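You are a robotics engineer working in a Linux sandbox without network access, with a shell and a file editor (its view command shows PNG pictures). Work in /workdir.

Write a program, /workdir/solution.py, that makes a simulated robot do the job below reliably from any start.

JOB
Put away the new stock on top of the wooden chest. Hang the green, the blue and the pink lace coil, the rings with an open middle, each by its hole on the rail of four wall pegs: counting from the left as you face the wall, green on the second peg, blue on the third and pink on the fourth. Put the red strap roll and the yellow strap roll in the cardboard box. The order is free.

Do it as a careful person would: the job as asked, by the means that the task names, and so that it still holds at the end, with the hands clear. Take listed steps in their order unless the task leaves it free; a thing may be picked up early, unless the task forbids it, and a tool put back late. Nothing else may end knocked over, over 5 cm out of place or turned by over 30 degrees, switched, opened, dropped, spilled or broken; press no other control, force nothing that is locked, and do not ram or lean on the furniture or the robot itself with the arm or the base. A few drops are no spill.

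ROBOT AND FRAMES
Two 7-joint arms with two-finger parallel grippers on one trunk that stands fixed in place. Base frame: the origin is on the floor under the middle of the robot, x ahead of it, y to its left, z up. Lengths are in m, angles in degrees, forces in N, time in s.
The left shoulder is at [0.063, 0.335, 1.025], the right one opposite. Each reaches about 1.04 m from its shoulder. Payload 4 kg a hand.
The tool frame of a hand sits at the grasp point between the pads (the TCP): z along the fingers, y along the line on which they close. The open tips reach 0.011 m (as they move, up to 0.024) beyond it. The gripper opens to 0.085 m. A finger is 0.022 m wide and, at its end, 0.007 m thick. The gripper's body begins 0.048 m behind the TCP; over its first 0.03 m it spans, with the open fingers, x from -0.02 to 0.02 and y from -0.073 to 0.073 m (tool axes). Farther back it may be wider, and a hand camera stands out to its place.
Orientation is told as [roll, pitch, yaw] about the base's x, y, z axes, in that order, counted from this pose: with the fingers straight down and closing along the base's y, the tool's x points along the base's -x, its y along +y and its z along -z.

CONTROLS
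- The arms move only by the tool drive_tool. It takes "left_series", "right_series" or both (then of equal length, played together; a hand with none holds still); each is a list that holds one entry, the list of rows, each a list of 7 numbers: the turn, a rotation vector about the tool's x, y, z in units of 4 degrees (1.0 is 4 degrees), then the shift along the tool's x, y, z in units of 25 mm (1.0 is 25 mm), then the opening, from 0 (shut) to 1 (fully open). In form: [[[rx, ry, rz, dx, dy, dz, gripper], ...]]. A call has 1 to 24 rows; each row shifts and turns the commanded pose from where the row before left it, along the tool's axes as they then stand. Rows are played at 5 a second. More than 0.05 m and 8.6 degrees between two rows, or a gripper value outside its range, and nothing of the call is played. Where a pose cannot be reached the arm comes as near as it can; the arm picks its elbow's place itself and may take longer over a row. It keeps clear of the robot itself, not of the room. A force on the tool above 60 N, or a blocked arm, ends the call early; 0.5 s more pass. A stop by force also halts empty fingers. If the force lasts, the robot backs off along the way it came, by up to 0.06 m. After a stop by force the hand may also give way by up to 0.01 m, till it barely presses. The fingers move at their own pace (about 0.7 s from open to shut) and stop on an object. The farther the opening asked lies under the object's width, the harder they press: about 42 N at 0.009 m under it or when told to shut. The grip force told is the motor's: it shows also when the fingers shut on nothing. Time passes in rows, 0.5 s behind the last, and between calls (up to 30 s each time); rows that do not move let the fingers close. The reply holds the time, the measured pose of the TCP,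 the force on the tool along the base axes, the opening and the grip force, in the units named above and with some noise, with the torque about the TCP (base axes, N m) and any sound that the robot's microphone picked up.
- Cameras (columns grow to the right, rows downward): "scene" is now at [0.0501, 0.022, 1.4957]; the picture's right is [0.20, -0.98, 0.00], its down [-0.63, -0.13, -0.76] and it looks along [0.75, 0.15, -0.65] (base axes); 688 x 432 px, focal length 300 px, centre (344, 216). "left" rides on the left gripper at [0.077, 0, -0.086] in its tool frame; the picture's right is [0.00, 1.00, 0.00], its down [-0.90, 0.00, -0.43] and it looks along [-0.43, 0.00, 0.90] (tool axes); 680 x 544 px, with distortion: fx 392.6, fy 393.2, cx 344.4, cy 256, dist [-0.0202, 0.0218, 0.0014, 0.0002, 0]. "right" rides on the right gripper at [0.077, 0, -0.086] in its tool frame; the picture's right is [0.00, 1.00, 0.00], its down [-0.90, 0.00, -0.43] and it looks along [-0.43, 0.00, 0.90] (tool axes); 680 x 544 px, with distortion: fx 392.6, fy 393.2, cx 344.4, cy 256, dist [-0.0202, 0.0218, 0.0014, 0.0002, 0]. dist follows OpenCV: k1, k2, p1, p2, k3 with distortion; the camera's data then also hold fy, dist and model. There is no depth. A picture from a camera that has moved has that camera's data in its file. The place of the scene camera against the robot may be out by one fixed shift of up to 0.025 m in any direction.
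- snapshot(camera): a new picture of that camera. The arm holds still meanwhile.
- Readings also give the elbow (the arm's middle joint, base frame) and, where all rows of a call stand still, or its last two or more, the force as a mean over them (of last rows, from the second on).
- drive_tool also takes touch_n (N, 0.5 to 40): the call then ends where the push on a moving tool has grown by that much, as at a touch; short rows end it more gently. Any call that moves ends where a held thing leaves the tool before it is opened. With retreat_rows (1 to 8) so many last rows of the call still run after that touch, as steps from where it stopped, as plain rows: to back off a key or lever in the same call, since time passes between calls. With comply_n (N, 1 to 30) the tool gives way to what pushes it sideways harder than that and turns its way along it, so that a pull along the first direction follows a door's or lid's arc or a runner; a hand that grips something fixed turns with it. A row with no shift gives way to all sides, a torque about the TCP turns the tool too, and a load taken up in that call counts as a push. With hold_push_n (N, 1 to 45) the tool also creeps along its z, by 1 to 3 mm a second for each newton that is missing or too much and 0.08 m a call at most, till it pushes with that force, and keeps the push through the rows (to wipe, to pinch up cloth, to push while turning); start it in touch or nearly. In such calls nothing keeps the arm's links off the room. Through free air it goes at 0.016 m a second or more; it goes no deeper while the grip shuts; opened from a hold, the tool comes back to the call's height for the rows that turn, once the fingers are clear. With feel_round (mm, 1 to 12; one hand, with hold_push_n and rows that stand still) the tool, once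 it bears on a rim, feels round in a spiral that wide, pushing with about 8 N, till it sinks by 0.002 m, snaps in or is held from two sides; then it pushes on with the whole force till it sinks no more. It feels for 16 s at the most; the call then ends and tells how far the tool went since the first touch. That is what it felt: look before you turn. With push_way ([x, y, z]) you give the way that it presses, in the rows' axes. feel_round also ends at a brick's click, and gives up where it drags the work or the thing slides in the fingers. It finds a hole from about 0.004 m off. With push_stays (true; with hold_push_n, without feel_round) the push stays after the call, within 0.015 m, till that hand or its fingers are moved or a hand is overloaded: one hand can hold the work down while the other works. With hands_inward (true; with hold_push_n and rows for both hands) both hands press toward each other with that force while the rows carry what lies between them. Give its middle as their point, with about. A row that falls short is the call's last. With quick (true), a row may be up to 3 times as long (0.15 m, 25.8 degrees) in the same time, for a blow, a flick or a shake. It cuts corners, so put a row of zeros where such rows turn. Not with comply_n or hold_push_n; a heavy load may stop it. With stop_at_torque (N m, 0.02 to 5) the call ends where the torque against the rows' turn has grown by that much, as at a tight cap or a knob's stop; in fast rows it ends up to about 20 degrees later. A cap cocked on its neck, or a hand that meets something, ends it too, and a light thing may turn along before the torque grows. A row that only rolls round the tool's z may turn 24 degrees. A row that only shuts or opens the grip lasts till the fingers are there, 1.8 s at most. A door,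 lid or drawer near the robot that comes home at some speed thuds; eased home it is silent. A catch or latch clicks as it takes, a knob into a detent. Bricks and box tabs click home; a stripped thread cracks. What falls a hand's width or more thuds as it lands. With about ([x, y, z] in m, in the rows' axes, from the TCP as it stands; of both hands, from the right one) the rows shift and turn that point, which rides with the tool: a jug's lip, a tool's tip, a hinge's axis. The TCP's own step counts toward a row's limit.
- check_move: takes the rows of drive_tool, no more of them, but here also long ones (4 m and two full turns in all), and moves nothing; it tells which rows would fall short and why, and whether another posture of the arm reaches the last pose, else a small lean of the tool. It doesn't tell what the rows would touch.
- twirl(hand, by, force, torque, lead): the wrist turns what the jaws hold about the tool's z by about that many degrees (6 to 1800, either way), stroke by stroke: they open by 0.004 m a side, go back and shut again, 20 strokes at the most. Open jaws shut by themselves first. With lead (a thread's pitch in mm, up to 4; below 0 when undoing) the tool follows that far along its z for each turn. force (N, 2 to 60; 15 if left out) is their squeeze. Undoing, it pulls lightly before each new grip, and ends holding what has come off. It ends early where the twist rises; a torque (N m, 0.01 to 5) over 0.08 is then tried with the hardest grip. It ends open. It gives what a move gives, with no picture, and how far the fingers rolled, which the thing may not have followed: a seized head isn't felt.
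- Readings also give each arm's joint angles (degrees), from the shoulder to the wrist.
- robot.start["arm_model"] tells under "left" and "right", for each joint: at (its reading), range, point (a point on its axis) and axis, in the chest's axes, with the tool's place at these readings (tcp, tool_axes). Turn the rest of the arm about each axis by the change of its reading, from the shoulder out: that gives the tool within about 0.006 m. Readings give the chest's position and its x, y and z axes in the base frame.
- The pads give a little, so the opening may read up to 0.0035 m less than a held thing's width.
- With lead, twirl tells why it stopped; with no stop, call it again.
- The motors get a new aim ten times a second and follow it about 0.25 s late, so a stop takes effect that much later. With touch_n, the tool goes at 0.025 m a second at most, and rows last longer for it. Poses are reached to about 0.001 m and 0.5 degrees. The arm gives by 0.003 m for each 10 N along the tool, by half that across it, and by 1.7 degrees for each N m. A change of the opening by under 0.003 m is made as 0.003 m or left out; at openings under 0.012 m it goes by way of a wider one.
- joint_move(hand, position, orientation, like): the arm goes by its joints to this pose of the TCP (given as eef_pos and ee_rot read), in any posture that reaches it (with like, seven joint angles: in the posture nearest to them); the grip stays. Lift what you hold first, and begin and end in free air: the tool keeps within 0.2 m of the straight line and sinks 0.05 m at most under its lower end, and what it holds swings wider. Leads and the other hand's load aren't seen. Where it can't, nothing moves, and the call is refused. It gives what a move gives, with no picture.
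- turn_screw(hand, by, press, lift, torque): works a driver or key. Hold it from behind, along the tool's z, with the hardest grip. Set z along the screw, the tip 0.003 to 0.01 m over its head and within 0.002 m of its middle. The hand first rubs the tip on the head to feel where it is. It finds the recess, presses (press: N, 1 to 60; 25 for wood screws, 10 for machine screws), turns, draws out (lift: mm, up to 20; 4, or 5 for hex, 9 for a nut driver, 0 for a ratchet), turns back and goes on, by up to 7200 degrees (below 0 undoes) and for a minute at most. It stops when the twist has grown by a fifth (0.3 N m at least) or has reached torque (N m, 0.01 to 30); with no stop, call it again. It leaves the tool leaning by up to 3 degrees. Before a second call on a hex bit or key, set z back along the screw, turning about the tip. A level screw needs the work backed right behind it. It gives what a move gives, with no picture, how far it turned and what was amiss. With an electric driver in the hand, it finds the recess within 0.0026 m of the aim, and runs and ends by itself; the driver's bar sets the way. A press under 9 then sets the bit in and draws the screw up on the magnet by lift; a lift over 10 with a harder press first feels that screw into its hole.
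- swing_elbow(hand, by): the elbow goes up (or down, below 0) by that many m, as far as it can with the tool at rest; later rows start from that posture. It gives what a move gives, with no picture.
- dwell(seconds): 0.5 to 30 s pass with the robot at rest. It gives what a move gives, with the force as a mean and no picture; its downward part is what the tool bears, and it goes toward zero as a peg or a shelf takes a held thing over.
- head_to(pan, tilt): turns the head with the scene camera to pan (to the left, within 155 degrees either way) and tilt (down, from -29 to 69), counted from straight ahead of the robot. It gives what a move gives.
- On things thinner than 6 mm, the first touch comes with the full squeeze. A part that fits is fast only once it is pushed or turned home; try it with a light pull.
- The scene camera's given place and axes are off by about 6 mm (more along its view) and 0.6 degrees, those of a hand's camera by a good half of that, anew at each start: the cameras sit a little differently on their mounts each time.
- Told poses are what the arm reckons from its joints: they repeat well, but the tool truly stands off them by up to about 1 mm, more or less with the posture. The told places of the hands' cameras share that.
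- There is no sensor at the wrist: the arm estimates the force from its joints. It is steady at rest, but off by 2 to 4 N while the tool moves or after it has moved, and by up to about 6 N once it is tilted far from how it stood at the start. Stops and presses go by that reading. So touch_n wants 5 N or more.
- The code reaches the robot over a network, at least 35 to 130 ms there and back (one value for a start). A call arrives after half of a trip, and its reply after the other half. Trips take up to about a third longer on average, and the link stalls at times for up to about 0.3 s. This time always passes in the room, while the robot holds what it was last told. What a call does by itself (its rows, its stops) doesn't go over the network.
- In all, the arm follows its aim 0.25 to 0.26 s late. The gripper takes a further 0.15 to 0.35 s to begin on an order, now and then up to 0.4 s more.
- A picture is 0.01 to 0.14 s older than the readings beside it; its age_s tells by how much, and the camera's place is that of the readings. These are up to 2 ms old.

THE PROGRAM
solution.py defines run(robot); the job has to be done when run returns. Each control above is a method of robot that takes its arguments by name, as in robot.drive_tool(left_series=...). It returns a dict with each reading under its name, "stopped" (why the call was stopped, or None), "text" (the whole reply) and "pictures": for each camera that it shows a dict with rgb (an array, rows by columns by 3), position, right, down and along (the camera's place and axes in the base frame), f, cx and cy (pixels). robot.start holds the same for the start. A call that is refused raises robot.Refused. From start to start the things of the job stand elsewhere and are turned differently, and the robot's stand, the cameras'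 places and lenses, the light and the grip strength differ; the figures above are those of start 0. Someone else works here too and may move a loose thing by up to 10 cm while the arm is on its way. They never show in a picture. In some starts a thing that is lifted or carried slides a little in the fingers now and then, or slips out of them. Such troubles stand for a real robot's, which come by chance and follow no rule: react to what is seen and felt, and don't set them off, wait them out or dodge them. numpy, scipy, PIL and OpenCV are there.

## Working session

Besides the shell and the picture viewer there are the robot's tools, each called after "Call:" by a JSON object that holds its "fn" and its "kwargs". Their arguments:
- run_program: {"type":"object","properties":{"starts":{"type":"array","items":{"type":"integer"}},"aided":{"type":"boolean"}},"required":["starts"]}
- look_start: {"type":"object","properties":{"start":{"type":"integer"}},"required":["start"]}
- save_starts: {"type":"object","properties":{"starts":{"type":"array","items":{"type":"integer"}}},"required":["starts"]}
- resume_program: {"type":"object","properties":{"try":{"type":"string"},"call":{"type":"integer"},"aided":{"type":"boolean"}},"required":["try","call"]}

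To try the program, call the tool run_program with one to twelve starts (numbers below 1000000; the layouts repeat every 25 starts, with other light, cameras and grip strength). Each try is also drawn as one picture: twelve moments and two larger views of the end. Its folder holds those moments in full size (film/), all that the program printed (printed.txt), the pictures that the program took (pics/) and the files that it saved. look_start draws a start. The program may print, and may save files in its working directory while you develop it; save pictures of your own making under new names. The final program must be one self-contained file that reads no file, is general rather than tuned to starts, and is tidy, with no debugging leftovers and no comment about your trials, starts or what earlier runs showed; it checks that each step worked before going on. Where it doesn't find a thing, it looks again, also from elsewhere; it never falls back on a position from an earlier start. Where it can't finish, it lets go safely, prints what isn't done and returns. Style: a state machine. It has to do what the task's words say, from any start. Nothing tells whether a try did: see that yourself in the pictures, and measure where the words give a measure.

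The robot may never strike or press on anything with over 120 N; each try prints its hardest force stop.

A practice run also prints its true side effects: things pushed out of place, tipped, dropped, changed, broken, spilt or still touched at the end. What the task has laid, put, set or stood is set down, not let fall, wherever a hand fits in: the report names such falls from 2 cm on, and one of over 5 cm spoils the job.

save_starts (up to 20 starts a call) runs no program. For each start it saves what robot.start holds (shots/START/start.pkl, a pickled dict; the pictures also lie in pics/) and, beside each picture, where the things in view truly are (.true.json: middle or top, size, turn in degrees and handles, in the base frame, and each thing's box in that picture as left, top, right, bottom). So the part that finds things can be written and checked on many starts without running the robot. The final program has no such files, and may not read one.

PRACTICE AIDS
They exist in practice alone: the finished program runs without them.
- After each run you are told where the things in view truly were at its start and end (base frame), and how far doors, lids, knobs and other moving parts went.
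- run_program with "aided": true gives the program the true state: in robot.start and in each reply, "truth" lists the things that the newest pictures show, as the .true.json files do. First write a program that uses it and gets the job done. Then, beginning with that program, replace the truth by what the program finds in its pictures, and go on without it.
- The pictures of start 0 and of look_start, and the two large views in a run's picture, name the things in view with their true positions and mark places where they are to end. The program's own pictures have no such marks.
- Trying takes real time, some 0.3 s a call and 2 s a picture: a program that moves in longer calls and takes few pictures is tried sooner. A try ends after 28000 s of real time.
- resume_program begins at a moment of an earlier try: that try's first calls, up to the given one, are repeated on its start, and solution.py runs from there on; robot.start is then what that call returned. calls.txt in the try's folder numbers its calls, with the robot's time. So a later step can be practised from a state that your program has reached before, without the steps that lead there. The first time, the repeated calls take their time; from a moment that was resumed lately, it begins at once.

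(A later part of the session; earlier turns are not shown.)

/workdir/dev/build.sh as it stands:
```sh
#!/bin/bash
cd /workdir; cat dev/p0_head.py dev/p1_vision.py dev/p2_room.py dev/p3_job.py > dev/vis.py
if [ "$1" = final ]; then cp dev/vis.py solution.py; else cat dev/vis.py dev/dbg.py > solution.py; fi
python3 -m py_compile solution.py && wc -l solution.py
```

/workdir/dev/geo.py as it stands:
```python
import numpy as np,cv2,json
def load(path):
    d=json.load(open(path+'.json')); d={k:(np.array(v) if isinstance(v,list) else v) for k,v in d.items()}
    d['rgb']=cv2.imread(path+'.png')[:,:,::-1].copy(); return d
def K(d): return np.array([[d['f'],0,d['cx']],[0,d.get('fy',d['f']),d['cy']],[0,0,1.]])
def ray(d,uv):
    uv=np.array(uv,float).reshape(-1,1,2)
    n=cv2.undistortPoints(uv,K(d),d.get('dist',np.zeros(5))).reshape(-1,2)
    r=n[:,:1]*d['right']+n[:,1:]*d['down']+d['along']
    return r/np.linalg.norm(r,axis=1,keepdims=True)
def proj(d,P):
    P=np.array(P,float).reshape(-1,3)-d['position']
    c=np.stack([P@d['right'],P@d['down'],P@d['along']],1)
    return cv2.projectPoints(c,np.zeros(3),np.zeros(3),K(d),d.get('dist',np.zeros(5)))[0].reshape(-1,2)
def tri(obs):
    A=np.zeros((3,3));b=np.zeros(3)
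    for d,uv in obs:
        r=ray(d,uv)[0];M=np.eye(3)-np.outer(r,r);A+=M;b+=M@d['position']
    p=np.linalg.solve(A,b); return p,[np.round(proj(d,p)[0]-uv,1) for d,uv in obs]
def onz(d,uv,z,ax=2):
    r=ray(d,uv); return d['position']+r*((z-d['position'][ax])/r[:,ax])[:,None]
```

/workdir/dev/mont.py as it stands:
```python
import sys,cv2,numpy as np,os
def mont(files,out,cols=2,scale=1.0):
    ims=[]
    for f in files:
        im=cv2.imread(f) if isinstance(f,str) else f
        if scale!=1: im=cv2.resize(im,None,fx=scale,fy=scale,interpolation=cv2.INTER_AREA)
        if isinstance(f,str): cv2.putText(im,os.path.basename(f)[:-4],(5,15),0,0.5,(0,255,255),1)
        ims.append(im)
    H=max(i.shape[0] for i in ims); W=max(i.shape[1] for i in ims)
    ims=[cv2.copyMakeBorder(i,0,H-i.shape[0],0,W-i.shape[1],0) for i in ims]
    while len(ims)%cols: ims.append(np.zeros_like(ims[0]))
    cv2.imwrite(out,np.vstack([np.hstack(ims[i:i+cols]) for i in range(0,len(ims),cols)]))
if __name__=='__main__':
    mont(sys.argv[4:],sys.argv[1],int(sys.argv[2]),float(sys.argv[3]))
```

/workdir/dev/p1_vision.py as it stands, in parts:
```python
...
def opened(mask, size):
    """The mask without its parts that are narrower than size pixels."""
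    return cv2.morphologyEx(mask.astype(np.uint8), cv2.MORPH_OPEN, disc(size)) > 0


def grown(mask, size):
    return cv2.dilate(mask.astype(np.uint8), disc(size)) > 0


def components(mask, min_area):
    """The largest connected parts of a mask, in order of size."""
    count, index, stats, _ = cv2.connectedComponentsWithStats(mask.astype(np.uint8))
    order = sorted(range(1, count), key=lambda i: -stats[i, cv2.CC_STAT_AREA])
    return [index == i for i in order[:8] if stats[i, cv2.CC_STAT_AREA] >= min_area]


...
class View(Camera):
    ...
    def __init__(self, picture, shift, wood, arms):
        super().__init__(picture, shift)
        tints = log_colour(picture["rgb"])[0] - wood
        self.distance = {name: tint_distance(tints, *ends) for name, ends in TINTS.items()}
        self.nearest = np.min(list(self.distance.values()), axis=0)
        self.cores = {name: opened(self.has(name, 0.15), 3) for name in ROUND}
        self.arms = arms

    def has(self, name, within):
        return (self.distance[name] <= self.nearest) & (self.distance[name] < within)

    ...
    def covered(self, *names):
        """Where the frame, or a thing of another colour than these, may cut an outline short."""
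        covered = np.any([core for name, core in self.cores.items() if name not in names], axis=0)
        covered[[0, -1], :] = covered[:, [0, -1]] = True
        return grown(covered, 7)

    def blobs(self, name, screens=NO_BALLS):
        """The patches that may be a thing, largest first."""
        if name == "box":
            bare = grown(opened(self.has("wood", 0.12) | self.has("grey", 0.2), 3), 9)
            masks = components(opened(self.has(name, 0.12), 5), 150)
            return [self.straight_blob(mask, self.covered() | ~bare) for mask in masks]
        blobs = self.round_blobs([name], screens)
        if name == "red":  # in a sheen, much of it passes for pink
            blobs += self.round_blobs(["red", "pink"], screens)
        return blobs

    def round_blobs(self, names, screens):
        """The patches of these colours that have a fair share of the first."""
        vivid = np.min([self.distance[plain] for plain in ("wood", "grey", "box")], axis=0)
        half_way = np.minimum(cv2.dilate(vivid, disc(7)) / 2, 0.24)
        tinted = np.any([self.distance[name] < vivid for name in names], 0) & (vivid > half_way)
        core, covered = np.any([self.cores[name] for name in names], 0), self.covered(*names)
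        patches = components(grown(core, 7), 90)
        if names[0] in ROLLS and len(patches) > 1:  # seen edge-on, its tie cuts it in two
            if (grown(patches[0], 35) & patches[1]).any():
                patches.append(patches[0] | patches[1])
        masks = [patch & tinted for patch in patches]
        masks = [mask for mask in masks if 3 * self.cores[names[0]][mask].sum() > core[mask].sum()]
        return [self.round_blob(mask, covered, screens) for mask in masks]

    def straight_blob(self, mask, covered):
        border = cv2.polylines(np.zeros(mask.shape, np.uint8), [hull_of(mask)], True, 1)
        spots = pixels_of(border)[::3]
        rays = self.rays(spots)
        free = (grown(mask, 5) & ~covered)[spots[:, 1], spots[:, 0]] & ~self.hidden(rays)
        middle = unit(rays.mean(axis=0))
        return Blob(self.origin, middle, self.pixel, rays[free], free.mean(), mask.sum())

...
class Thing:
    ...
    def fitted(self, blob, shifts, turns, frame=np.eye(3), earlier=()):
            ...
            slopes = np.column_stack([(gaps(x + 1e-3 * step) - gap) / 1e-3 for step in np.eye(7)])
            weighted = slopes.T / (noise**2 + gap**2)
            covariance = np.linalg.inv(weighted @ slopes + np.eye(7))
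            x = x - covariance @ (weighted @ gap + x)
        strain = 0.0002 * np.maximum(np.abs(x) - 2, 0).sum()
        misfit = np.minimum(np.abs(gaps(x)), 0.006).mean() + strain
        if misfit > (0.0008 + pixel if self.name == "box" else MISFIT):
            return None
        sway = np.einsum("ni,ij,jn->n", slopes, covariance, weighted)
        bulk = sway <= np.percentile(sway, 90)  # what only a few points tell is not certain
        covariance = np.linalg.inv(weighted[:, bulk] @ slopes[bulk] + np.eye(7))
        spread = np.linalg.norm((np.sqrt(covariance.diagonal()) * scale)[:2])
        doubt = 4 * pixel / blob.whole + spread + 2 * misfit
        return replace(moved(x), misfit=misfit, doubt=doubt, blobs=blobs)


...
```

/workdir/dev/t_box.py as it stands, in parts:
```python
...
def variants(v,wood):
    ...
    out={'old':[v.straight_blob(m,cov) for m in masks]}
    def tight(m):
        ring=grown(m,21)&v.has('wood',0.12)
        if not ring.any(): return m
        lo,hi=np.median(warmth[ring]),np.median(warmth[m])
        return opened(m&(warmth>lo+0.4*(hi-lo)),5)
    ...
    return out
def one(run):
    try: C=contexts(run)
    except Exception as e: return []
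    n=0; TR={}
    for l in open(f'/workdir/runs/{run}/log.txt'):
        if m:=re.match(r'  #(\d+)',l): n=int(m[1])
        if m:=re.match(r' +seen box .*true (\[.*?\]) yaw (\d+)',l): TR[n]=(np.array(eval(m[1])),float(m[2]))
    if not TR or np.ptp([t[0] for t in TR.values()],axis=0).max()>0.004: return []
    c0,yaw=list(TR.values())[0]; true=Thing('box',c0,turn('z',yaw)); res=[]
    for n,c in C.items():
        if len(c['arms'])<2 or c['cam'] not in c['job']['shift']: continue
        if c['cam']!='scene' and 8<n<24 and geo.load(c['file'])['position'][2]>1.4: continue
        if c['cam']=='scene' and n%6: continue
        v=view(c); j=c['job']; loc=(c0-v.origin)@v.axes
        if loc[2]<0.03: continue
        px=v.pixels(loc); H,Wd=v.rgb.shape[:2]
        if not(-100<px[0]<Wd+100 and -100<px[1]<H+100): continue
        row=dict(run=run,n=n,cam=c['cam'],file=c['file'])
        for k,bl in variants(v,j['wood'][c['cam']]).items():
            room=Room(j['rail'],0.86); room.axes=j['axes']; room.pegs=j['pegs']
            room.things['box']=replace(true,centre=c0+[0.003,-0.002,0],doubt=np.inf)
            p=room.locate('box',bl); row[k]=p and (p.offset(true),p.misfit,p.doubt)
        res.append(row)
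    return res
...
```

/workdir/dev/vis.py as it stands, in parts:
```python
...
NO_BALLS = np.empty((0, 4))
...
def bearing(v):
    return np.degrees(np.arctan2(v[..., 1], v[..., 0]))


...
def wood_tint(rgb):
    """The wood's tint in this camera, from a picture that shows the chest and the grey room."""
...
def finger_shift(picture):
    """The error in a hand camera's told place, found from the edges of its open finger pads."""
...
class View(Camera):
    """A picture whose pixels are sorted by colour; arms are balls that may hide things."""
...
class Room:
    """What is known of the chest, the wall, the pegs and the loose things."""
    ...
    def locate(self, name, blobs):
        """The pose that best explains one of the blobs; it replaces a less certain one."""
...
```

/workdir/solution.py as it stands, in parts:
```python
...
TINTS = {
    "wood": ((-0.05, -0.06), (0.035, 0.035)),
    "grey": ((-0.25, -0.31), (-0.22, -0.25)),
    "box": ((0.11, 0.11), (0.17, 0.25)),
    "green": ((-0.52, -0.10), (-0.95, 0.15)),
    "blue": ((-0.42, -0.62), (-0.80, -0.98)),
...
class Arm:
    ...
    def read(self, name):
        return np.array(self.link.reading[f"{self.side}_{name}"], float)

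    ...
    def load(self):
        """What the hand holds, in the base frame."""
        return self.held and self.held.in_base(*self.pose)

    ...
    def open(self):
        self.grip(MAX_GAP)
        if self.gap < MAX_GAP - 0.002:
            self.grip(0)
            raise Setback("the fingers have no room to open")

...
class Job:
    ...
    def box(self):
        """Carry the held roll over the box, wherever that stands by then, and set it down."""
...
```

```bash
cd /workdir && python3 - <<'E'
def sub(path, old, new):
    s=open(path).read(); assert s.count(old)==1,(path,old,s.count(old)); open(path,'w').write(s.replace(old,new))
sub('dev/p1_vision.py','''        if name == "box":
            bare = grown(opened(self.has("wood", 0.12) | self.has("grey", 0.2), 3), 9)
            masks = components(opened(self.has(name, 0.12), 5), 150)
            return [self.straight_blob(mask, self.covered() | ~bare) for mask in masks]
''','''        if name == "box":
            return self.box_blobs()
''')
sub('dev/p1_vision.py','''    def round_blobs(self, names, screens):
''','''    def box_blobs(self):
        """The patches of cardboard, and the largest of them joined with its neighbours."""
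        cardboard, wood = opened(self.has("box", 0.12), 5), self.has("wood", 0.12)
        for patch in components(cardboard, 150):
            if (beside := grown(patch, 21) & wood).any():  # the light's colour varies over the top
                low, high = np.median(self.warmth[beside]), np.median(self.warmth[patch])
                cardboard[patch] = self.warmth[patch] > low + 0.4 * (high - low)
        masks = components(opened(cardboard, 5), 150)
        if near := [mask for mask in masks[1:] if (mask & grown(masks[0], 41)).any()]:
            masks.append(np.any([masks[0], *near], axis=0))
        bare = grown(opened(wood | self.has("grey", 0.2), 3), 9)
        return [self.straight_blob(mask, self.covered() | ~bare) for mask in masks]

    def round_blobs(self, names, screens):
''')
sub('dev/p1_vision.py','''        self.cores = {name''','''        self.warmth = tints @ TINTS["box"][1]
        self.cores = {name''')
sub('dev/p1_vision.py','''        sway = np.einsum("ni,ij,jn->n", slopes, covariance, weighted)
        bulk = sway <= np.percentile(sway, 90)  # what only a few points tell is not certain
''','''        leverage = np.einsum("ni,ij,jn->n", slopes, covariance, weighted)
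        bulk = leverage <= np.percentile(leverage, 90)  # what only a few points tell is in doubt
''')
s=open('dev/t_box.py').read()
a=s.index('    def tight'); b=s.index('def one(')
open('dev/t_box.py','w').write(s[:a]+"    out['new']=v.blobs('box')\n    return out\n"+s[b:])
E
dev/build.sh final; awk 'length>100' solution.py; cd dev; python3 t_221b.py; (OMP_NUM_THREADS=1 timeout 560 python3 t_box.py 23); python3 - <<'E'
import pickle,numpy as np
R=pickle.load(open('/tmp/box.pkl','rb'))
K=('old','new')
for r in R:
    if r['cam']!='scene' and (any(r[k] and r[k][0]>0.012 for k in K) or bool(r['old'])!=bool(r['new'])): print(r['run'],r['n'],r['cam'],[r[k] and np.round(np.array(r[k])*1e3,1).tolist() for k in K])
E
```

```text
1693 solution.py
{'scene': array([0.201, 0.19 ], dtype=float32), 'left': array([0.196, 0.227], dtype=float32), 'right': array([0.199, 0.232], dtype=float32)}
014_scene  | old [ 28. -10.] y-5 mf3.8  | new [ 24. -12.] y-6 mf1.6
041_scene  | old None  | new [ 24. -12.] y-6 mf1.9
066_scene  | old [ 25. -12.] y-6 mf3.5  | new [ 25. -11.] y-5 mf1.9
091_scene  | old [ 24. -14.] y-5 mf4.0  | new [ 25. -13.] y-5 mf2.1
104_scene  | old [ 20. -15.] y-7 mf2.8  | new [ 22. -12.] y-5 mf1.4
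107_scene  | old [ 20. -11.] y-8 mf3.6  | new [ 20. -13.] y-6 mf2.0
110_scene  | old [ 16. -14.] y-7 mf3.5  | new [ 19. -12.] y-6 mf1.8
128_scene  | old None  | new [ 24. -11.] y-6 mf2.2
148_scene  | old [ 27. -10.] y-5 mf4.0  | new [ 24. -12.] y-6 mf1.8
004_left  | old [1. 2.] y-6 mf0.7  | new [1. 2.] y-6 mf0.7
010_right  | old [-2.  2.] y-6 mf0.9  | new [-2.  1.] y-6 mf0.8
079_left  | old [ 0. -1.] y-6 mf0.2  | new [ 0. -1.] y-6 mf0.2
088_left  | old [ 0. -1.] y174 mf0.2  | new [ 0. -1.] y174 mf0.2
103_right  | old None  | new None
106_right  | old None  | new None
139_left  | old [1. 0.] y174 mf0.2  | new [1. 0.] y174 mf0.2
('scene',) 58
  old      found 58  err pct50/90/99/max [ 5.966  9.93  13.456 13.579] >10mm 6 misfit [1.35  1.612]
  new      found 58  err pct50/90/99/max [ 5.966  9.93  13.456 13.579] >10mm 6 misfit [1.35  1.618]
('left', 'right') 251
  old      found 182  err pct50/90/99/max [ 1.8    7.083 18.216 24.081] >10mm 7 misfit [0.211 0.773]
  new      found 190  err pct50/90/99/max [ 1.796  7.082 13.929 18.002] >10mm 5 misfit [0.204 0.774]
023_start103 47 left [[19.1, 0.6, 57.4], [14.9, 0.2, 54.6]]
023_start105 7 right [[18.0, 0.7, 12.9], [18.0, 0.7, 12.9]]
023_start108 35 left [None, [7.4, 1.1, 16.1]]
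031_start160 57 left [[24.1, 0.2, 9.0], [0.6, 0.1, 3.7]]
031_start64 106 left [None, [1.6, 0.8, 15.6]]
031_start89 39 left [None, [1.2, 0.6, 8.3]]
032_start37 7 right [[13.8, 0.7, 15.0], [13.8, 0.7, 15.0]]
032_start89 61 left [None, [1.0, 0.1, 6.4]]
032_start89 130 left [None, [2.0, 0.4, 7.4]]
032_start89 132 left [None, [1.7, 0.3, 6.7]]
035_start20 79 right [None, [2.8, 0.4, 8.6]]
035_start23 46 left [[13.4, 1.2, 10.2], [1.1, 0.3, 6.6]]
035_start45 59 right [None, [2.5, 0.4, 8.9]]
```

Call:
{"fn": "run_program", "kwargs": {"starts": [224,225,226,227,228,229,230,231,232,233,234,235], "aided": false}}

```text
start 224: the program ran to its end; ended at 291 s after 128 calls; force stops 0; side effects: none; picture: runs/041_start224/film.png
truly, at the start (base frame, m): lace coil middle [0.489, -0.023, 0.871], turned 127.0 degrees; third coil peg top [0.835, -0.12, 1.162], turned -90.0 degrees; lace coil middle [0.532, 0.122, 0.871], turned -149.0 degrees; second coil peg top [0.835, 0.04, 1.162], turned -90.0 degrees; lace coil middle [0.512, -0.174, 0.871], turned 136.0 degrees; fourth coil peg top [0.835, -0.28, 1.162], turned -90.0 degrees; wide strap roll middle [0.833, -0.009, 0.869], turned -103.0 degrees; order box middle [0.687, 0.291, 0.885], turned -167.0 degrees; wide strap roll middle [0.683, -0.109, 0.869], turned -55.0 degrees
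truly, at the end (base frame, m): lace coil middle [0.835, -0.12, 1.145], turned 154.0 degrees; third coil peg top [0.835, -0.12, 1.162], turned -90.0 degrees; lace coil middle [0.837, 0.038, 1.146], turned -69.0 degrees; second coil peg top [0.835, 0.04, 1.162], turned -90.0 degrees; lace coil middle [0.84, -0.28, 1.145], turned 90.0 degrees; fourth coil peg top [0.835, -0.28, 1.162], turned -90.0 degrees; wide strap roll middle [0.667, 0.302, 0.873], turned 16.0 degrees; order box middle [0.687, 0.291, 0.885], turned -167.0 degrees; wide strap roll middle [0.749, 0.292, 0.873], turned -61.0 degrees
truly, parts that move: top stock chest drawer slides from 0 (shut) to 343 (open) mm: 0 at the start, 0 to 0 on the way, 0 at the end; second stock chest drawer slides from 0 (shut) to 343 (open) mm: 0 at the start, 0 to 0 on the way, 0 at the end

start 225: the program ran to its end; ended at 378 s after 170 calls; force stops 0; side effects: none; picture: runs/041_start225/film.png
truly, at the start (base frame, m): lace coil middle [0.66, -0.05, 0.871], turned -99.0 degrees; third coil peg top [0.935, -0.12, 1.162], turned -90.0 degrees; lace coil middle [0.582, 0.129, 0.871], turned -87.0 degrees; second coil peg top [0.935, 0.04, 1.162], turned -90.0 degrees; lace coil middle [0.591, -0.234, 0.871], turned 8.0 degrees; fourth coil peg top [0.935, -0.28, 1.162], turned -90.0 degrees; wide strap roll middle [0.902, 0.023, 0.869], turned 165.0 degrees; order box middle [0.773, 0.263, 0.885], turned 64.0 degrees; wide strap roll middle [0.924, -0.106, 0.869], turned 122.0 degrees
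truly, at the end (base frame, m): lace coil middle [0.925, -0.119, 1.146], turned 136.0 degrees; third coil peg top [0.935, -0.12, 1.162], turned -90.0 degrees; lace coil middle [0.927, 0.04, 1.143], turned 20.0 degrees; second coil peg top [0.935, 0.04, 1.162], turned -90.0 degrees; lace coil middle [0.93, -0.28, 1.144], turned 27.0 degrees; fourth coil peg top [0.935, -0.28, 1.162], turned -90.0 degrees; wide strap roll middle [0.762, 0.213, 0.873], turned 115.0 degrees; order box middle [0.773, 0.263, 0.885], turned 64.0 degrees; wide strap roll middle [0.807, 0.303, 0.873], turned 155.0 degrees; small spray bottle middle [0.1, -0.6, 0.872], turned 0.0 degrees
truly, parts that move: top stock chest drawer slides from 0 (shut) to 343 (open) mm: 0 at the start, 0 to 0 on the way, 0 at the end; second stock chest drawer slides from 0 (shut) to 343 (open) mm: 0 at the start, 0 to 0 on the way, 0 at the end
GRASP: the red one is not between the fingers as it should be
HANG: stopped in row 1 (right hand): the held thing left the tool; the commanded pose is now the measured one

start 226: the program ran to its end; ended at 283 s after 125 calls; force stops 0; side effects: none; picture: runs/041_start226/film.png
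truly, at the start (base frame, m): lace coil middle [0.513, 0.051, 0.871], turned -13.0 degrees; third coil peg top [0.835, -0.07, 1.162], turned -90.0 degrees; lace coil middle [0.493, 0.204, 0.871], turned 1.0 degrees; second coil peg top [0.835, 0.09, 1.162], turned -90.0 degrees; lace coil middle [0.541, -0.149, 0.871], turned 62.0 degrees; fourth coil peg top [0.835, -0.23, 1.162], turned -90.0 degrees; wide strap roll middle [0.831, 0.169, 0.869], turned 162.0 degrees; order box middle [0.603, 0.345, 0.885], turned -7.0 degrees; wide strap roll middle [0.854, -0.081, 0.869], turned -32.0 degrees
truly, at the end (base frame, m): lace coil middle [0.83, -0.069, 1.143], turned 100.0 degrees; third coil peg top [0.835, -0.07, 1.162], turned -90.0 degrees; lace coil middle [0.827, 0.09, 1.143], turned 27.0 degrees; second coil peg top [0.835, 0.09, 1.162], turned -90.0 degrees; lace coil middle [0.829, -0.23, 1.144], turned 18.0 degrees; fourth coil peg top [0.835, -0.23, 1.162], turned -90.0 degrees; wide strap roll middle [0.563, 0.361, 0.873], turned -60.0 degrees; order box middle [0.603, 0.345, 0.885], turned -7.0 degrees; wide strap roll middle [0.657, 0.364, 0.873], turned 46.0 degrees
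truly, parts that move: top stock chest drawer slides from 0 (shut) to 343 (open) mm: 0 at the start, 0 to 0 on the way, 0 at the end; second stock chest drawer slides from 0 (shut) to 343 (open) mm: 0 at the start, 0 to 0 on the way, 0 at the end

start 227: the program ran to its end; ended at 291 s after 127 calls; force stops 0; side effects: none; picture: runs/041_start227/film.png
truly, at the start (base frame, m): lace coil middle [0.594, -0.057, 0.871], turned -117.0 degrees; third coil peg top [0.885, -0.07, 1.162], turned -90.0 degrees; lace coil middle [0.563, 0.1, 0.871], turned -145.0 degrees; second coil peg top [0.885, 0.09, 1.162], turned -90.0 degrees; lace coil middle [0.576, -0.194, 0.871], turned 172.0 degrees; wide strap roll middle [0.772, -0.102, 0.869], turned 154.0 degrees; order box middle [0.776, 0.26, 0.885], turned -179.0 degrees; wide strap roll middle [0.857, 0.063, 0.869], turned -41.0 degrees
truly, at the end (base frame, m): lace coil middle [0.88, -0.07, 1.146], turned -39.0 degrees; third coil peg top [0.885, -0.07, 1.162], turned -90.0 degrees; lace coil middle [0.88, 0.09, 1.145], turned 19.0 degrees; second coil peg top [0.885, 0.09, 1.162], turned -90.0 degrees; lace coil middle [0.882, -0.231, 1.144], turned -5.0 degrees; fourth coil peg top [0.885, -0.23, 1.162], turned -90.0 degrees; wide strap roll middle [0.758, 0.234, 0.873], turned 115.0 degrees; order box middle [0.776, 0.26, 0.885], turned -179.0 degrees; wide strap roll middle [0.837, 0.248, 0.873], turned -56.0 degrees; small spray bottle middle [0.05, -0.55, 0.872], turned 0.0 degrees; narrow strap roll middle [0.692, -0.21, 0.866], turned 78.0 degrees
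truly, parts that move: top stock chest drawer slides from 0 (shut) to 343 (open) mm: 0 at the start, 0 to 0 on the way, 0 at the end; second stock chest drawer slides from 0 (shut) to 343 (open) mm: 0 at the start, 0 to 0 on the way, 0 at the end

start 228: the program ran to its end; ended at 337 s after 151 calls; force stops 0; side effects: none; picture: runs/041_start228/film.png
truly, at the start (base frame, m): lace coil middle [0.626, 0.009, 0.871], turned -75.0 degrees; third coil peg top [0.935, -0.07, 1.162], turned -90.0 degrees; lace coil middle [0.643, 0.137, 0.871], turned 178.0 degrees; second coil peg top [0.935, 0.09, 1.162], turned -90.0 degrees; lace coil middle [0.629, -0.107, 0.871], turned 90.0 degrees; fourth coil peg top [0.935, -0.23, 1.162], turned -90.0 degrees; wide strap roll middle [0.824, 0.2, 0.869], turned 24.0 degrees; order box middle [0.84, 0.347, 0.885], turned 0.0 degrees; wide strap roll middle [0.915, -0.175, 0.869], turned 146.0 degrees
truly, at the end (base frame, m): lace coil middle [0.925, -0.07, 1.146], turned -74.0 degrees; third coil peg top [0.935, -0.07, 1.162], turned -90.0 degrees; lace coil middle [0.93, 0.09, 1.146], turned 61.0 degrees; second coil peg top [0.935, 0.09, 1.162], turned -90.0 degrees; lace coil middle [0.925, -0.23, 1.145], turned 15.0 degrees; fourth coil peg top [0.935, -0.23, 1.162], turned -90.0 degrees; wide strap roll middle [0.801, 0.332, 0.873], turned 6.0 degrees; order box middle [0.84, 0.347, 0.885], turned 0.0 degrees; wide strap roll middle [0.881, 0.356, 0.873], turned -150.0 degrees
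truly, parts that move: top stock chest drawer slides from 0 (shut) to 343 (open) mm: 0 at the start, 0 to 0 on the way, 0 at the end; second stock chest drawer slides from 0 (shut) to 343 (open) mm: 0 at the start, 0 to 0 on the way, 0 at the end
GRASP: the red one is not between the fingers as it should be

start 229: the program ran to its end; ended at 298 s after 134 calls; force stops 0; side effects: none; picture: runs/041_start229/film.png
truly, at the start (base frame, m): lace coil middle [0.511, -0.103, 0.871], turned 96.0 degrees; third coil peg top [0.835, -0.07, 1.162], turned -90.0 degrees; lace coil middle [0.501, 0.153, 0.871], turned 171.0 degrees; second coil peg top [0.835, 0.09, 1.162], turned -90.0 degrees; lace coil middle [0.494, -0.211, 0.871], turned 162.0 degrees; fourth coil peg top [0.835, -0.23, 1.162], turned -90.0 degrees; wide strap roll middle [0.753, 0.043, 0.869], turned -40.0 degrees; order box middle [0.733, 0.269, 0.885], turned 178.0 degrees; wide strap roll middle [0.763, -0.107, 0.869], turned 131.0 degrees
truly, at the end (base frame, m): lace coil middle [0.831, -0.069, 1.143], turned 41.0 degrees; third coil peg top [0.835, -0.07, 1.162], turned -90.0 degrees; lace coil middle [0.831, 0.09, 1.145], turned 76.0 degrees; second coil peg top [0.835, 0.09, 1.162], turned -90.0 degrees; lace coil middle [0.832, -0.231, 1.144], turned 5.0 degrees; fourth coil peg top [0.835, -0.23, 1.162], turned -90.0 degrees; wide strap roll middle [0.704, 0.256, 0.873], turned -82.0 degrees; order box middle [0.733, 0.269, 0.885], turned 178.0 degrees; wide strap roll middle [0.784, 0.278, 0.873], turned -167.0 degrees; narrow strap roll middle [0.675, -0.21, 0.866], turned 78.0 degrees
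truly, parts that move: top stock chest drawer slides from 0 (shut) to 343 (open) mm: 0 at the start, 0 to 0 on the way, 0 at the end; second stock chest drawer slides from 0 (shut) to 343 (open) mm: 0 at the start, 0 to 0 on the way, 0 at the end
GRASP: the green one has moved

start 230: the program ran to its end; ended at 329 s after 150 calls; force stops 0; side effects: none; picture: runs/041_start230/film.png
truly, at the start (base frame, m): lace coil middle [0.608, -0.063, 0.871], turned 24.0 degrees; third coil peg top [0.885, -0.07, 1.162], turned -90.0 degrees; lace coil middle [0.569, 0.11, 0.871], turned 173.0 degrees; second coil peg top [0.885, 0.09, 1.162], turned -90.0 degrees; lace coil middle [0.579, -0.212, 0.871], turned 146.0 degrees; fourth coil peg top [0.885, -0.23, 1.162], turned -90.0 degrees; wide strap roll middle [0.851, 0.061, 0.869], turned -21.0 degrees; order box middle [0.773, 0.282, 0.885], turned 141.0 degrees; wide strap roll middle [0.89, -0.054, 0.869], turned 43.0 degrees
truly, at the end (base frame, m): lace coil middle [0.882, -0.069, 1.143], turned 92.0 degrees; third coil peg top [0.885, -0.07, 1.162], turned -90.0 degrees; lace coil middle [0.881, 0.089, 1.147], turned -80.0 degrees; second coil peg top [0.885, 0.09, 1.162], turned -90.0 degrees; lace coil middle [0.883, -0.231, 1.144], turned 56.0 degrees; fourth coil peg top [0.885, -0.23, 1.162], turned -90.0 degrees; wide strap roll middle [0.819, 0.262, 0.873], turned -9.0 degrees; order box middle [0.774, 0.282, 0.885], turned 141.0 degrees; wide strap roll middle [0.75, 0.315, 0.873], turned 67.0 degrees; small spray bottle middle [0.05, -0.55, 0.872], turned 0.0 degrees
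truly, parts that move: top stock chest drawer slides from 0 (shut) to 343 (open) mm: 0 at the start, 0 to 0 on the way, 0 at the end; second stock chest drawer slides from 0 (shut) to 343 (open) mm: 0 at the start, 0 to 0 on the way, 0 at the end
GRASP: the yellow one is not between the fingers as it should be

start 231: the program ran to its end; ended at 341 s after 150 calls; force stops 0; side effects: none; picture: runs/041_start231/film.png
truly, at the start (base frame, m): lace coil middle [0.55, -0.055, 0.871], turned 180.0 degrees; third coil peg top [0.885, -0.12, 1.162], turned -90.0 degrees; lace coil middle [0.551, 0.047, 0.871], turned 36.0 degrees; second coil peg top [0.885, 0.04, 1.162], turned -90.0 degrees; lace coil middle [0.54, -0.222, 0.871], turned 104.0 degrees; fourth coil peg top [0.885, -0.28, 1.162], turned -90.0 degrees; wide strap roll middle [0.657, -0.142, 0.869], turned -69.0 degrees; order box middle [0.626, 0.262, 0.885], turned 47.0 degrees; wide strap roll middle [0.868, -0.254, 0.869], turned -155.0 degrees
truly, at the end (base frame, m): lace coil middle [0.88, -0.12, 1.145], turned -36.0 degrees; third coil peg top [0.885, -0.12, 1.162], turned -90.0 degrees; lace coil middle [0.875, 0.039, 1.146], turned 156.0 degrees; second coil peg top [0.885, 0.04, 1.162], turned -90.0 degrees; lace coil middle [0.881, -0.281, 1.144], turned 9.0 degrees; fourth coil peg top [0.885, -0.28, 1.162], turned -90.0 degrees; wide strap roll middle [0.608, 0.225, 0.873], turned -109.0 degrees; order box middle [0.626, 0.262, 0.885], turned 47.0 degrees; wide strap roll middle [0.67, 0.291, 0.873], turned -93.0 degrees; narrow strap roll middle [0.688, -0.26, 0.866], turned 78.0 degrees
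truly, parts that move: top stock chest drawer slides from 0 (shut) to 343 (open) mm: 0 at the start, 0 to 0 on the way, 0 at the end; second stock chest drawer slides from 0 (shut) to 343 (open) mm: 0 at the start, 0 to 0 on the way, 0 at the end; bench power switch turns from -14 (shut) to 14 (open) degrees: -14 at the start, -14 to -14 on the way, -14 at the end
GRASP: the red one is not between the fingers as it should be
RELAY: stopped in row 4 (right hand): the held thing left the tool; the commanded pose is now the measured one

start 232: the program ran to its end; ended at 310 s after 139 calls; force stops 0; side effects: none; picture: runs/041_start232/film.png
truly, at the start (base frame, m): lace coil middle [0.584, -0.084, 0.871], turned 54.0 degrees; third coil peg top [0.885, -0.07, 1.162], turned -90.0 degrees; lace coil middle [0.557, 0.132, 0.871], turned -84.0 degrees; second coil peg top [0.885, 0.09, 1.162], turned -90.0 degrees; lace coil middle [0.605, -0.265, 0.871], turned 57.0 degrees; fourth coil peg top [0.885, -0.23, 1.162], turned -90.0 degrees; wide strap roll middle [0.715, 0.079, 0.869], turned 42.0 degrees; order box middle [0.732, 0.312, 0.885], turned -87.0 degrees; wide strap roll middle [0.881, -0.082, 0.869], turned 87.0 degrees
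truly, at the end (base frame, m): lace coil middle [0.887, -0.069, 1.142], turned 114.0 degrees; third coil peg top [0.885, -0.07, 1.162], turned -90.0 degrees; lace coil middle [0.881, 0.09, 1.143], turned 15.0 degrees; second coil peg top [0.885, 0.09, 1.162], turned -90.0 degrees; lace coil middle [0.894, -0.23, 1.142], turned -157.0 degrees; fourth coil peg top [0.885, -0.23, 1.162], turned -90.0 degrees; wide strap roll middle [0.737, 0.272, 0.873], turned 0.0 degrees; order box middle [0.732, 0.312, 0.885], turned -87.0 degrees; wide strap roll middle [0.743, 0.364, 0.873], turned 162.0 degrees; small spray bottle middle [0.05, -0.55, 0.872], turned 0.0 degrees
truly, parts that move: top stock chest drawer slides from 0 (shut) to 343 (open) mm: 0 at the start, 0 to 0 on the way, 0 at the end; second stock chest drawer slides from 0 (shut) to 343 (open) mm: 0 at the start, 0 to 0 on the way, 0 at the end

start 233: the program ran to its end; ended at 349 s after 157 calls; force stops 0; side effects: none; picture: runs/041_start233/film.png
truly, at the start (base frame, m): lace coil middle [0.529, -0.048, 0.871], turned 117.0 degrees; third coil peg top [0.835, -0.12, 1.162], turned -90.0 degrees; lace coil middle [0.532, 0.082, 0.871], turned -151.0 degrees; second coil peg top [0.835, 0.04, 1.162], turned -90.0 degrees; lace coil middle [0.515, -0.203, 0.871], turned -158.0 degrees; fourth coil peg top [0.835, -0.28, 1.162], turned -90.0 degrees; wide strap roll middle [0.788, -0.019, 0.869], turned 159.0 degrees; order box middle [0.776, 0.135, 0.885], turned -171.0 degrees; wide strap roll middle [0.837, -0.328, 0.869], turned -131.0 degrees
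truly, at the end (base frame, m): lace coil middle [0.833, -0.12, 1.145], turned -11.0 degrees; third coil peg top [0.835, -0.12, 1.162], turned -90.0 degrees; lace coil middle [0.823, 0.04, 1.146], turned 94.0 degrees; second coil peg top [0.835, 0.04, 1.162], turned -90.0 degrees; lace coil middle [0.832, -0.281, 1.144], turned -4.0 degrees; fourth coil peg top [0.835, -0.28, 1.162], turned -90.0 degrees; wide strap roll middle [0.751, 0.16, 0.873], turned 123.0 degrees; order box middle [0.776, 0.135, 0.885], turned -171.0 degrees; wide strap roll middle [0.828, 0.133, 0.873], turned -171.0 degrees; narrow strap roll middle [0.638, -0.26, 0.866], turned 78.0 degrees
truly, parts that move: top stock chest drawer slides from 0 (shut) to 343 (open) mm: 0 at the start, 0 to 0 on the way, 0 at the end; second stock chest drawer slides from 0 (shut) to 343 (open) mm: 0 at the start, 0 to 0 on the way, 0 at the end; bench power switch turns from -14 (shut) to 14 (open) degrees: -14 at the start, -14 to -14 on the way, -14 at the end
GRASP: stopped in row 4 (left hand): the held thing left the tool; the commanded pose is now the measured one

start 234: the program ran to its end; ended at 284 s after 130 calls; force stops 0; side effects: none; picture: runs/041_start234/film.png
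truly, at the start (base frame, m): lace coil middle [0.612, 0.008, 0.871], turned -173.0 degrees; third coil peg top [0.885, -0.07, 1.162], turned -90.0 degrees; lace coil middle [0.551, 0.1, 0.871], turned 3.0 degrees; second coil peg top [0.885, 0.09, 1.162], turned -90.0 degrees; lace coil middle [0.575, -0.247, 0.871], turned 155.0 degrees; wide strap roll middle [0.832, 0.113, 0.869], turned 6.0 degrees; order box middle [0.698, 0.336, 0.885], turned 15.0 degrees; wide strap roll middle [0.722, 0.129, 0.869], turned 78.0 degrees
truly, at the end (base frame, m): lace coil middle [0.878, -0.07, 1.146], turned -71.0 degrees; third coil peg top [0.885, -0.07, 1.162], turned -90.0 degrees; lace coil middle [0.877, 0.09, 1.143], turned 8.0 degrees; second coil peg top [0.885, 0.09, 1.162], turned -90.0 degrees; lace coil middle [0.882, -0.231, 1.144], turned -2.0 degrees; fourth coil peg top [0.885, -0.23, 1.162], turned -90.0 degrees; wide strap roll middle [0.654, 0.312, 0.873], turned -104.0 degrees; order box middle [0.698, 0.336, 0.885], turned 15.0 degrees; wide strap roll middle [0.741, 0.335, 0.873], turned 48.0 degrees; small spray bottle middle [0.05, -0.55, 0.872], turned 0.0 degrees
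truly, parts that move: top stock chest drawer slides from 0 (shut) to 343 (open) mm: 0 at the start, 0 to 0 on the way, 0 at the end; second stock chest drawer slides from 0 (shut) to 343 (open) mm: 0 at the start, 0 to 0 on the way, 0 at the end

start 235: the program ran to its end; ended at 297 s after 134 calls; force stops 0; side effects: none; picture: runs/041_start235/film.png
truly, at the start (base frame, m): lace coil middle [0.605, -0.054, 0.871], turned -171.0 degrees; third coil peg top [0.935, -0.07, 1.162], turned -90.0 degrees; lace coil middle [0.638, 0.195, 0.871], turned -160.0 degrees; second coil peg top [0.935, 0.09, 1.162], turned -90.0 degrees; lace coil middle [0.619, -0.191, 0.871], turned -34.0 degrees; fourth coil peg top [0.935, -0.23, 1.162], turned -90.0 degrees; wide strap roll middle [0.677, 0.336, 0.869], turned -77.0 degrees; order box middle [0.863, 0.306, 0.885], turned -8.0 degrees; wide strap roll middle [0.814, -0.012, 0.869], turned -98.0 degrees
truly, at the end (base frame, m): lace coil middle [0.931, -0.07, 1.145], turned -24.0 degrees; third coil peg top [0.935, -0.07, 1.162], turned -90.0 degrees; lace coil middle [0.929, 0.09, 1.146], turned 57.0 degrees; second coil peg top [0.935, 0.09, 1.162], turned -90.0 degrees; lace coil middle [0.934, -0.23, 1.143], turned 35.0 degrees; fourth coil peg top [0.935, -0.23, 1.162], turned -90.0 degrees; wide strap roll middle [0.825, 0.325, 0.873], turned -116.0 degrees; order box middle [0.864, 0.306, 0.885], turned -8.0 degrees; wide strap roll middle [0.906, 0.313, 0.873], turned -37.0 degrees
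truly, parts that move: top stock chest drawer slides from 0 (shut) to 343 (open) mm: 0 at the start, 0 to 0 on the way, 0 at the end; second stock chest drawer slides from 0 (shut) to 343 (open) mm: 0 at the start, 0 to 0 on the way, 0 at the end
BOX: stopped in row 4 (left hand): the held thing left the tool; the commanded pose is now the measured one
```

```bash
cd /workdir && cat > dev/t_alarm.py <<'E'
# hover / lowest / next hover pictures wherever a descent was followed by a survey
import sys,glob,json,cv2,numpy as np; sys.path.insert(0,'/workdir/dev')
from mont import mont
ims=[]
for run in sys.argv[1:]:
    fs=sorted(glob.glob(f'/workdir/runs/{run}/pics/*.png'))[3:]
    z=[json.load(open(f[:-4]+'.json'))['position'][2] for f in fs]
    for i in range(1,len(fs)-2):
        if z[i]<1.012 and z[i-1]-z[i]>0.06 and z[i-1]<1.12 and 'scene' in fs[i+1]:
            for f in (fs[i-1],fs[i]):
                im=cv2.imread(f); cv2.putText(im,run[-3:]+' '+f.split('/')[-1][:-4],(5,35),0,1.2,(0,255,255),2); ims.append(im)
mont(ims,'/tmp/m.png',4,0.5)
E
python3 dev/t_alarm.py 041_start{225,228,229,230,231}
```

```text
(no output)
```

View /tmp/m.png

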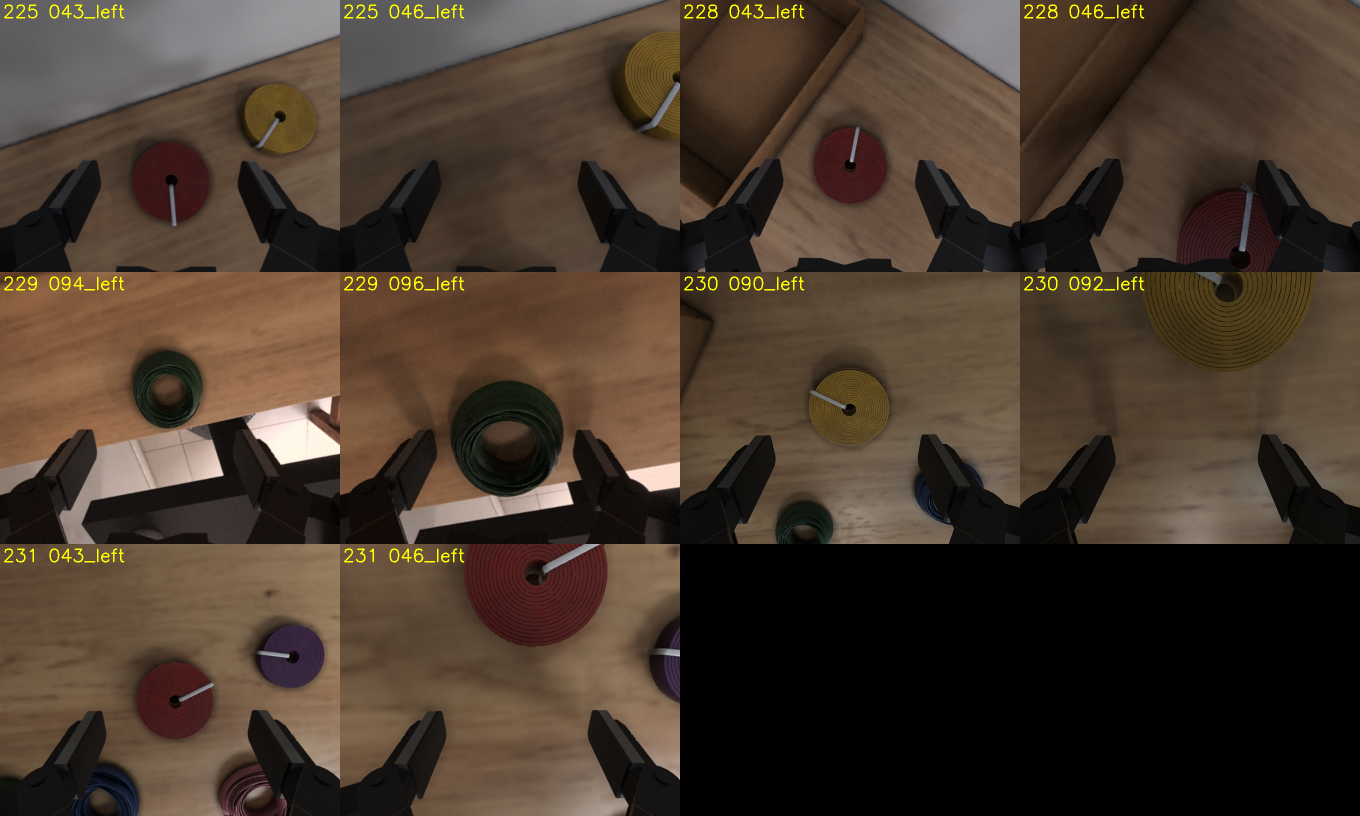

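```bash
cd /workdir && ls runs/041_start229/pics | grep png | tr '\n' ' '; cat > dev/t_229.py <<'E'
import sys,glob; sys.path.insert(0,'/workdir/dev')
import geo, numpy as np, cv2
from vis import *; from mont import mont
np.set_printoptions(precision=4,suppress=True)
d='/workdir/runs/041_start229/pics/'
first=geo.load(d+'004_left'); wood=wood_tint(first['rgb']); shift=finger_shift(first); print(wood,shift)
room=Room(np.array([0.9,0.01,1.15]),0.86); ims=[]
for f in sorted(glob.glob(d+'*_left.png')):
    n=int(f.split('/')[-1][:3])
    if not (88<n<110 or n==4): continue
    pic=geo.load(f[:-4]); v=View(pic,shift,wood,NO_BALLS); im=pic['rgb'][...,::-1].copy()
    B=v.blobs('green'); p=room.locate('green',B)
    print(n,pic['position'],[(b.area,round(b.whole,2)) for b in B],p and (p.centre,round(p.lean),round(bearing(p.axes[:,0])),round(p.misfit*1e3,1),round(p.doubt*1e3,1)))
    im[v.cores['green']]=(0,200,0); ims.append(im)
mont(ims,'/tmp/m.png',4,0.5)
E
python3 dev/t_229.py
```

```text
000_left.png 000_right.png 000_scene.png 004_left.png 009_right.png 013_scene.png 016_left.png 018_left.png 022_right.png 025_right.png 029_right.png 040_scene.png 043_left.png 045_left.png 048_left.png 055_left.png 063_left.png 066_scene.png 069_left.png 071_left.png 074_left.png 079_left.png 086_left.png 089_scene.png 091_left.png 094_left.png 096_left.png 102_scene.png 104_left.png 106_left.png 109_left.png 115_left.png 117_left.png 124_scene.png 126_right.png 128_right.png 131_right.png 135_right.png 138_right.png 145_scene.png 147_right.png 149_right.png 151_right.png 156_right.png 158_right.png 165_scene.png [0.3411 0.3522] [0.0046 0.0025 0.0018]
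4 [0.4253 0.2543 1.3299] [(np.int64(2039), np.float64(1.0))] (array([0.5021, 0.1544, 0.8708]), 0, 171, np.float64(0.3), np.float64(6.1))
91 [0.584  0.1461 1.0423] [(np.int64(10637), np.float64(1.0))] (array([0.5013, 0.1532, 0.8714]), 0, -20, np.float64(0.6), np.float64(3.7))
94 [0.5767 0.1349 1.0427] [(np.int64(10578), np.float64(1.0))] (array([0.5004, 0.1531, 0.8714]), 0, -22, np.float64(0.7), np.float64(3.9))
96 [0.5766 0.1345 0.9629] [(np.int64(18846), np.float64(1.0)), (np.int64(3869), np.float64(1.0)), (np.int64(540), np.float64(1.0)), (np.int64(196), np.float64(1.0)), (np.int64(97), np.float64(1.0))] (array([0.4953, 0.1548, 0.8685]), 0, -3, np.float64(1.8), np.float64(5.7))
104 [0.5804 0.1397 1.0439] [(np.int64(11164), np.float64(1.0))] (array([0.5013, 0.153 , 0.8717]), 0, 161, np.float64(0.5), np.float64(3.5))
106 [0.5767 0.1323 1.0425] [(np.int64(10633), np.float64(1.0))] (array([0.5008, 0.1528, 0.8716]), 0, -21, np.float64(0.7), np.float64(3.9))
109 [0.5749 0.1341 0.9643] [(np.int64(24706), np.float64(1.0))] (array([0.5015, 0.1528, 0.8704]), 0, 158, np.float64(0.3), np.float64(2.5))
```

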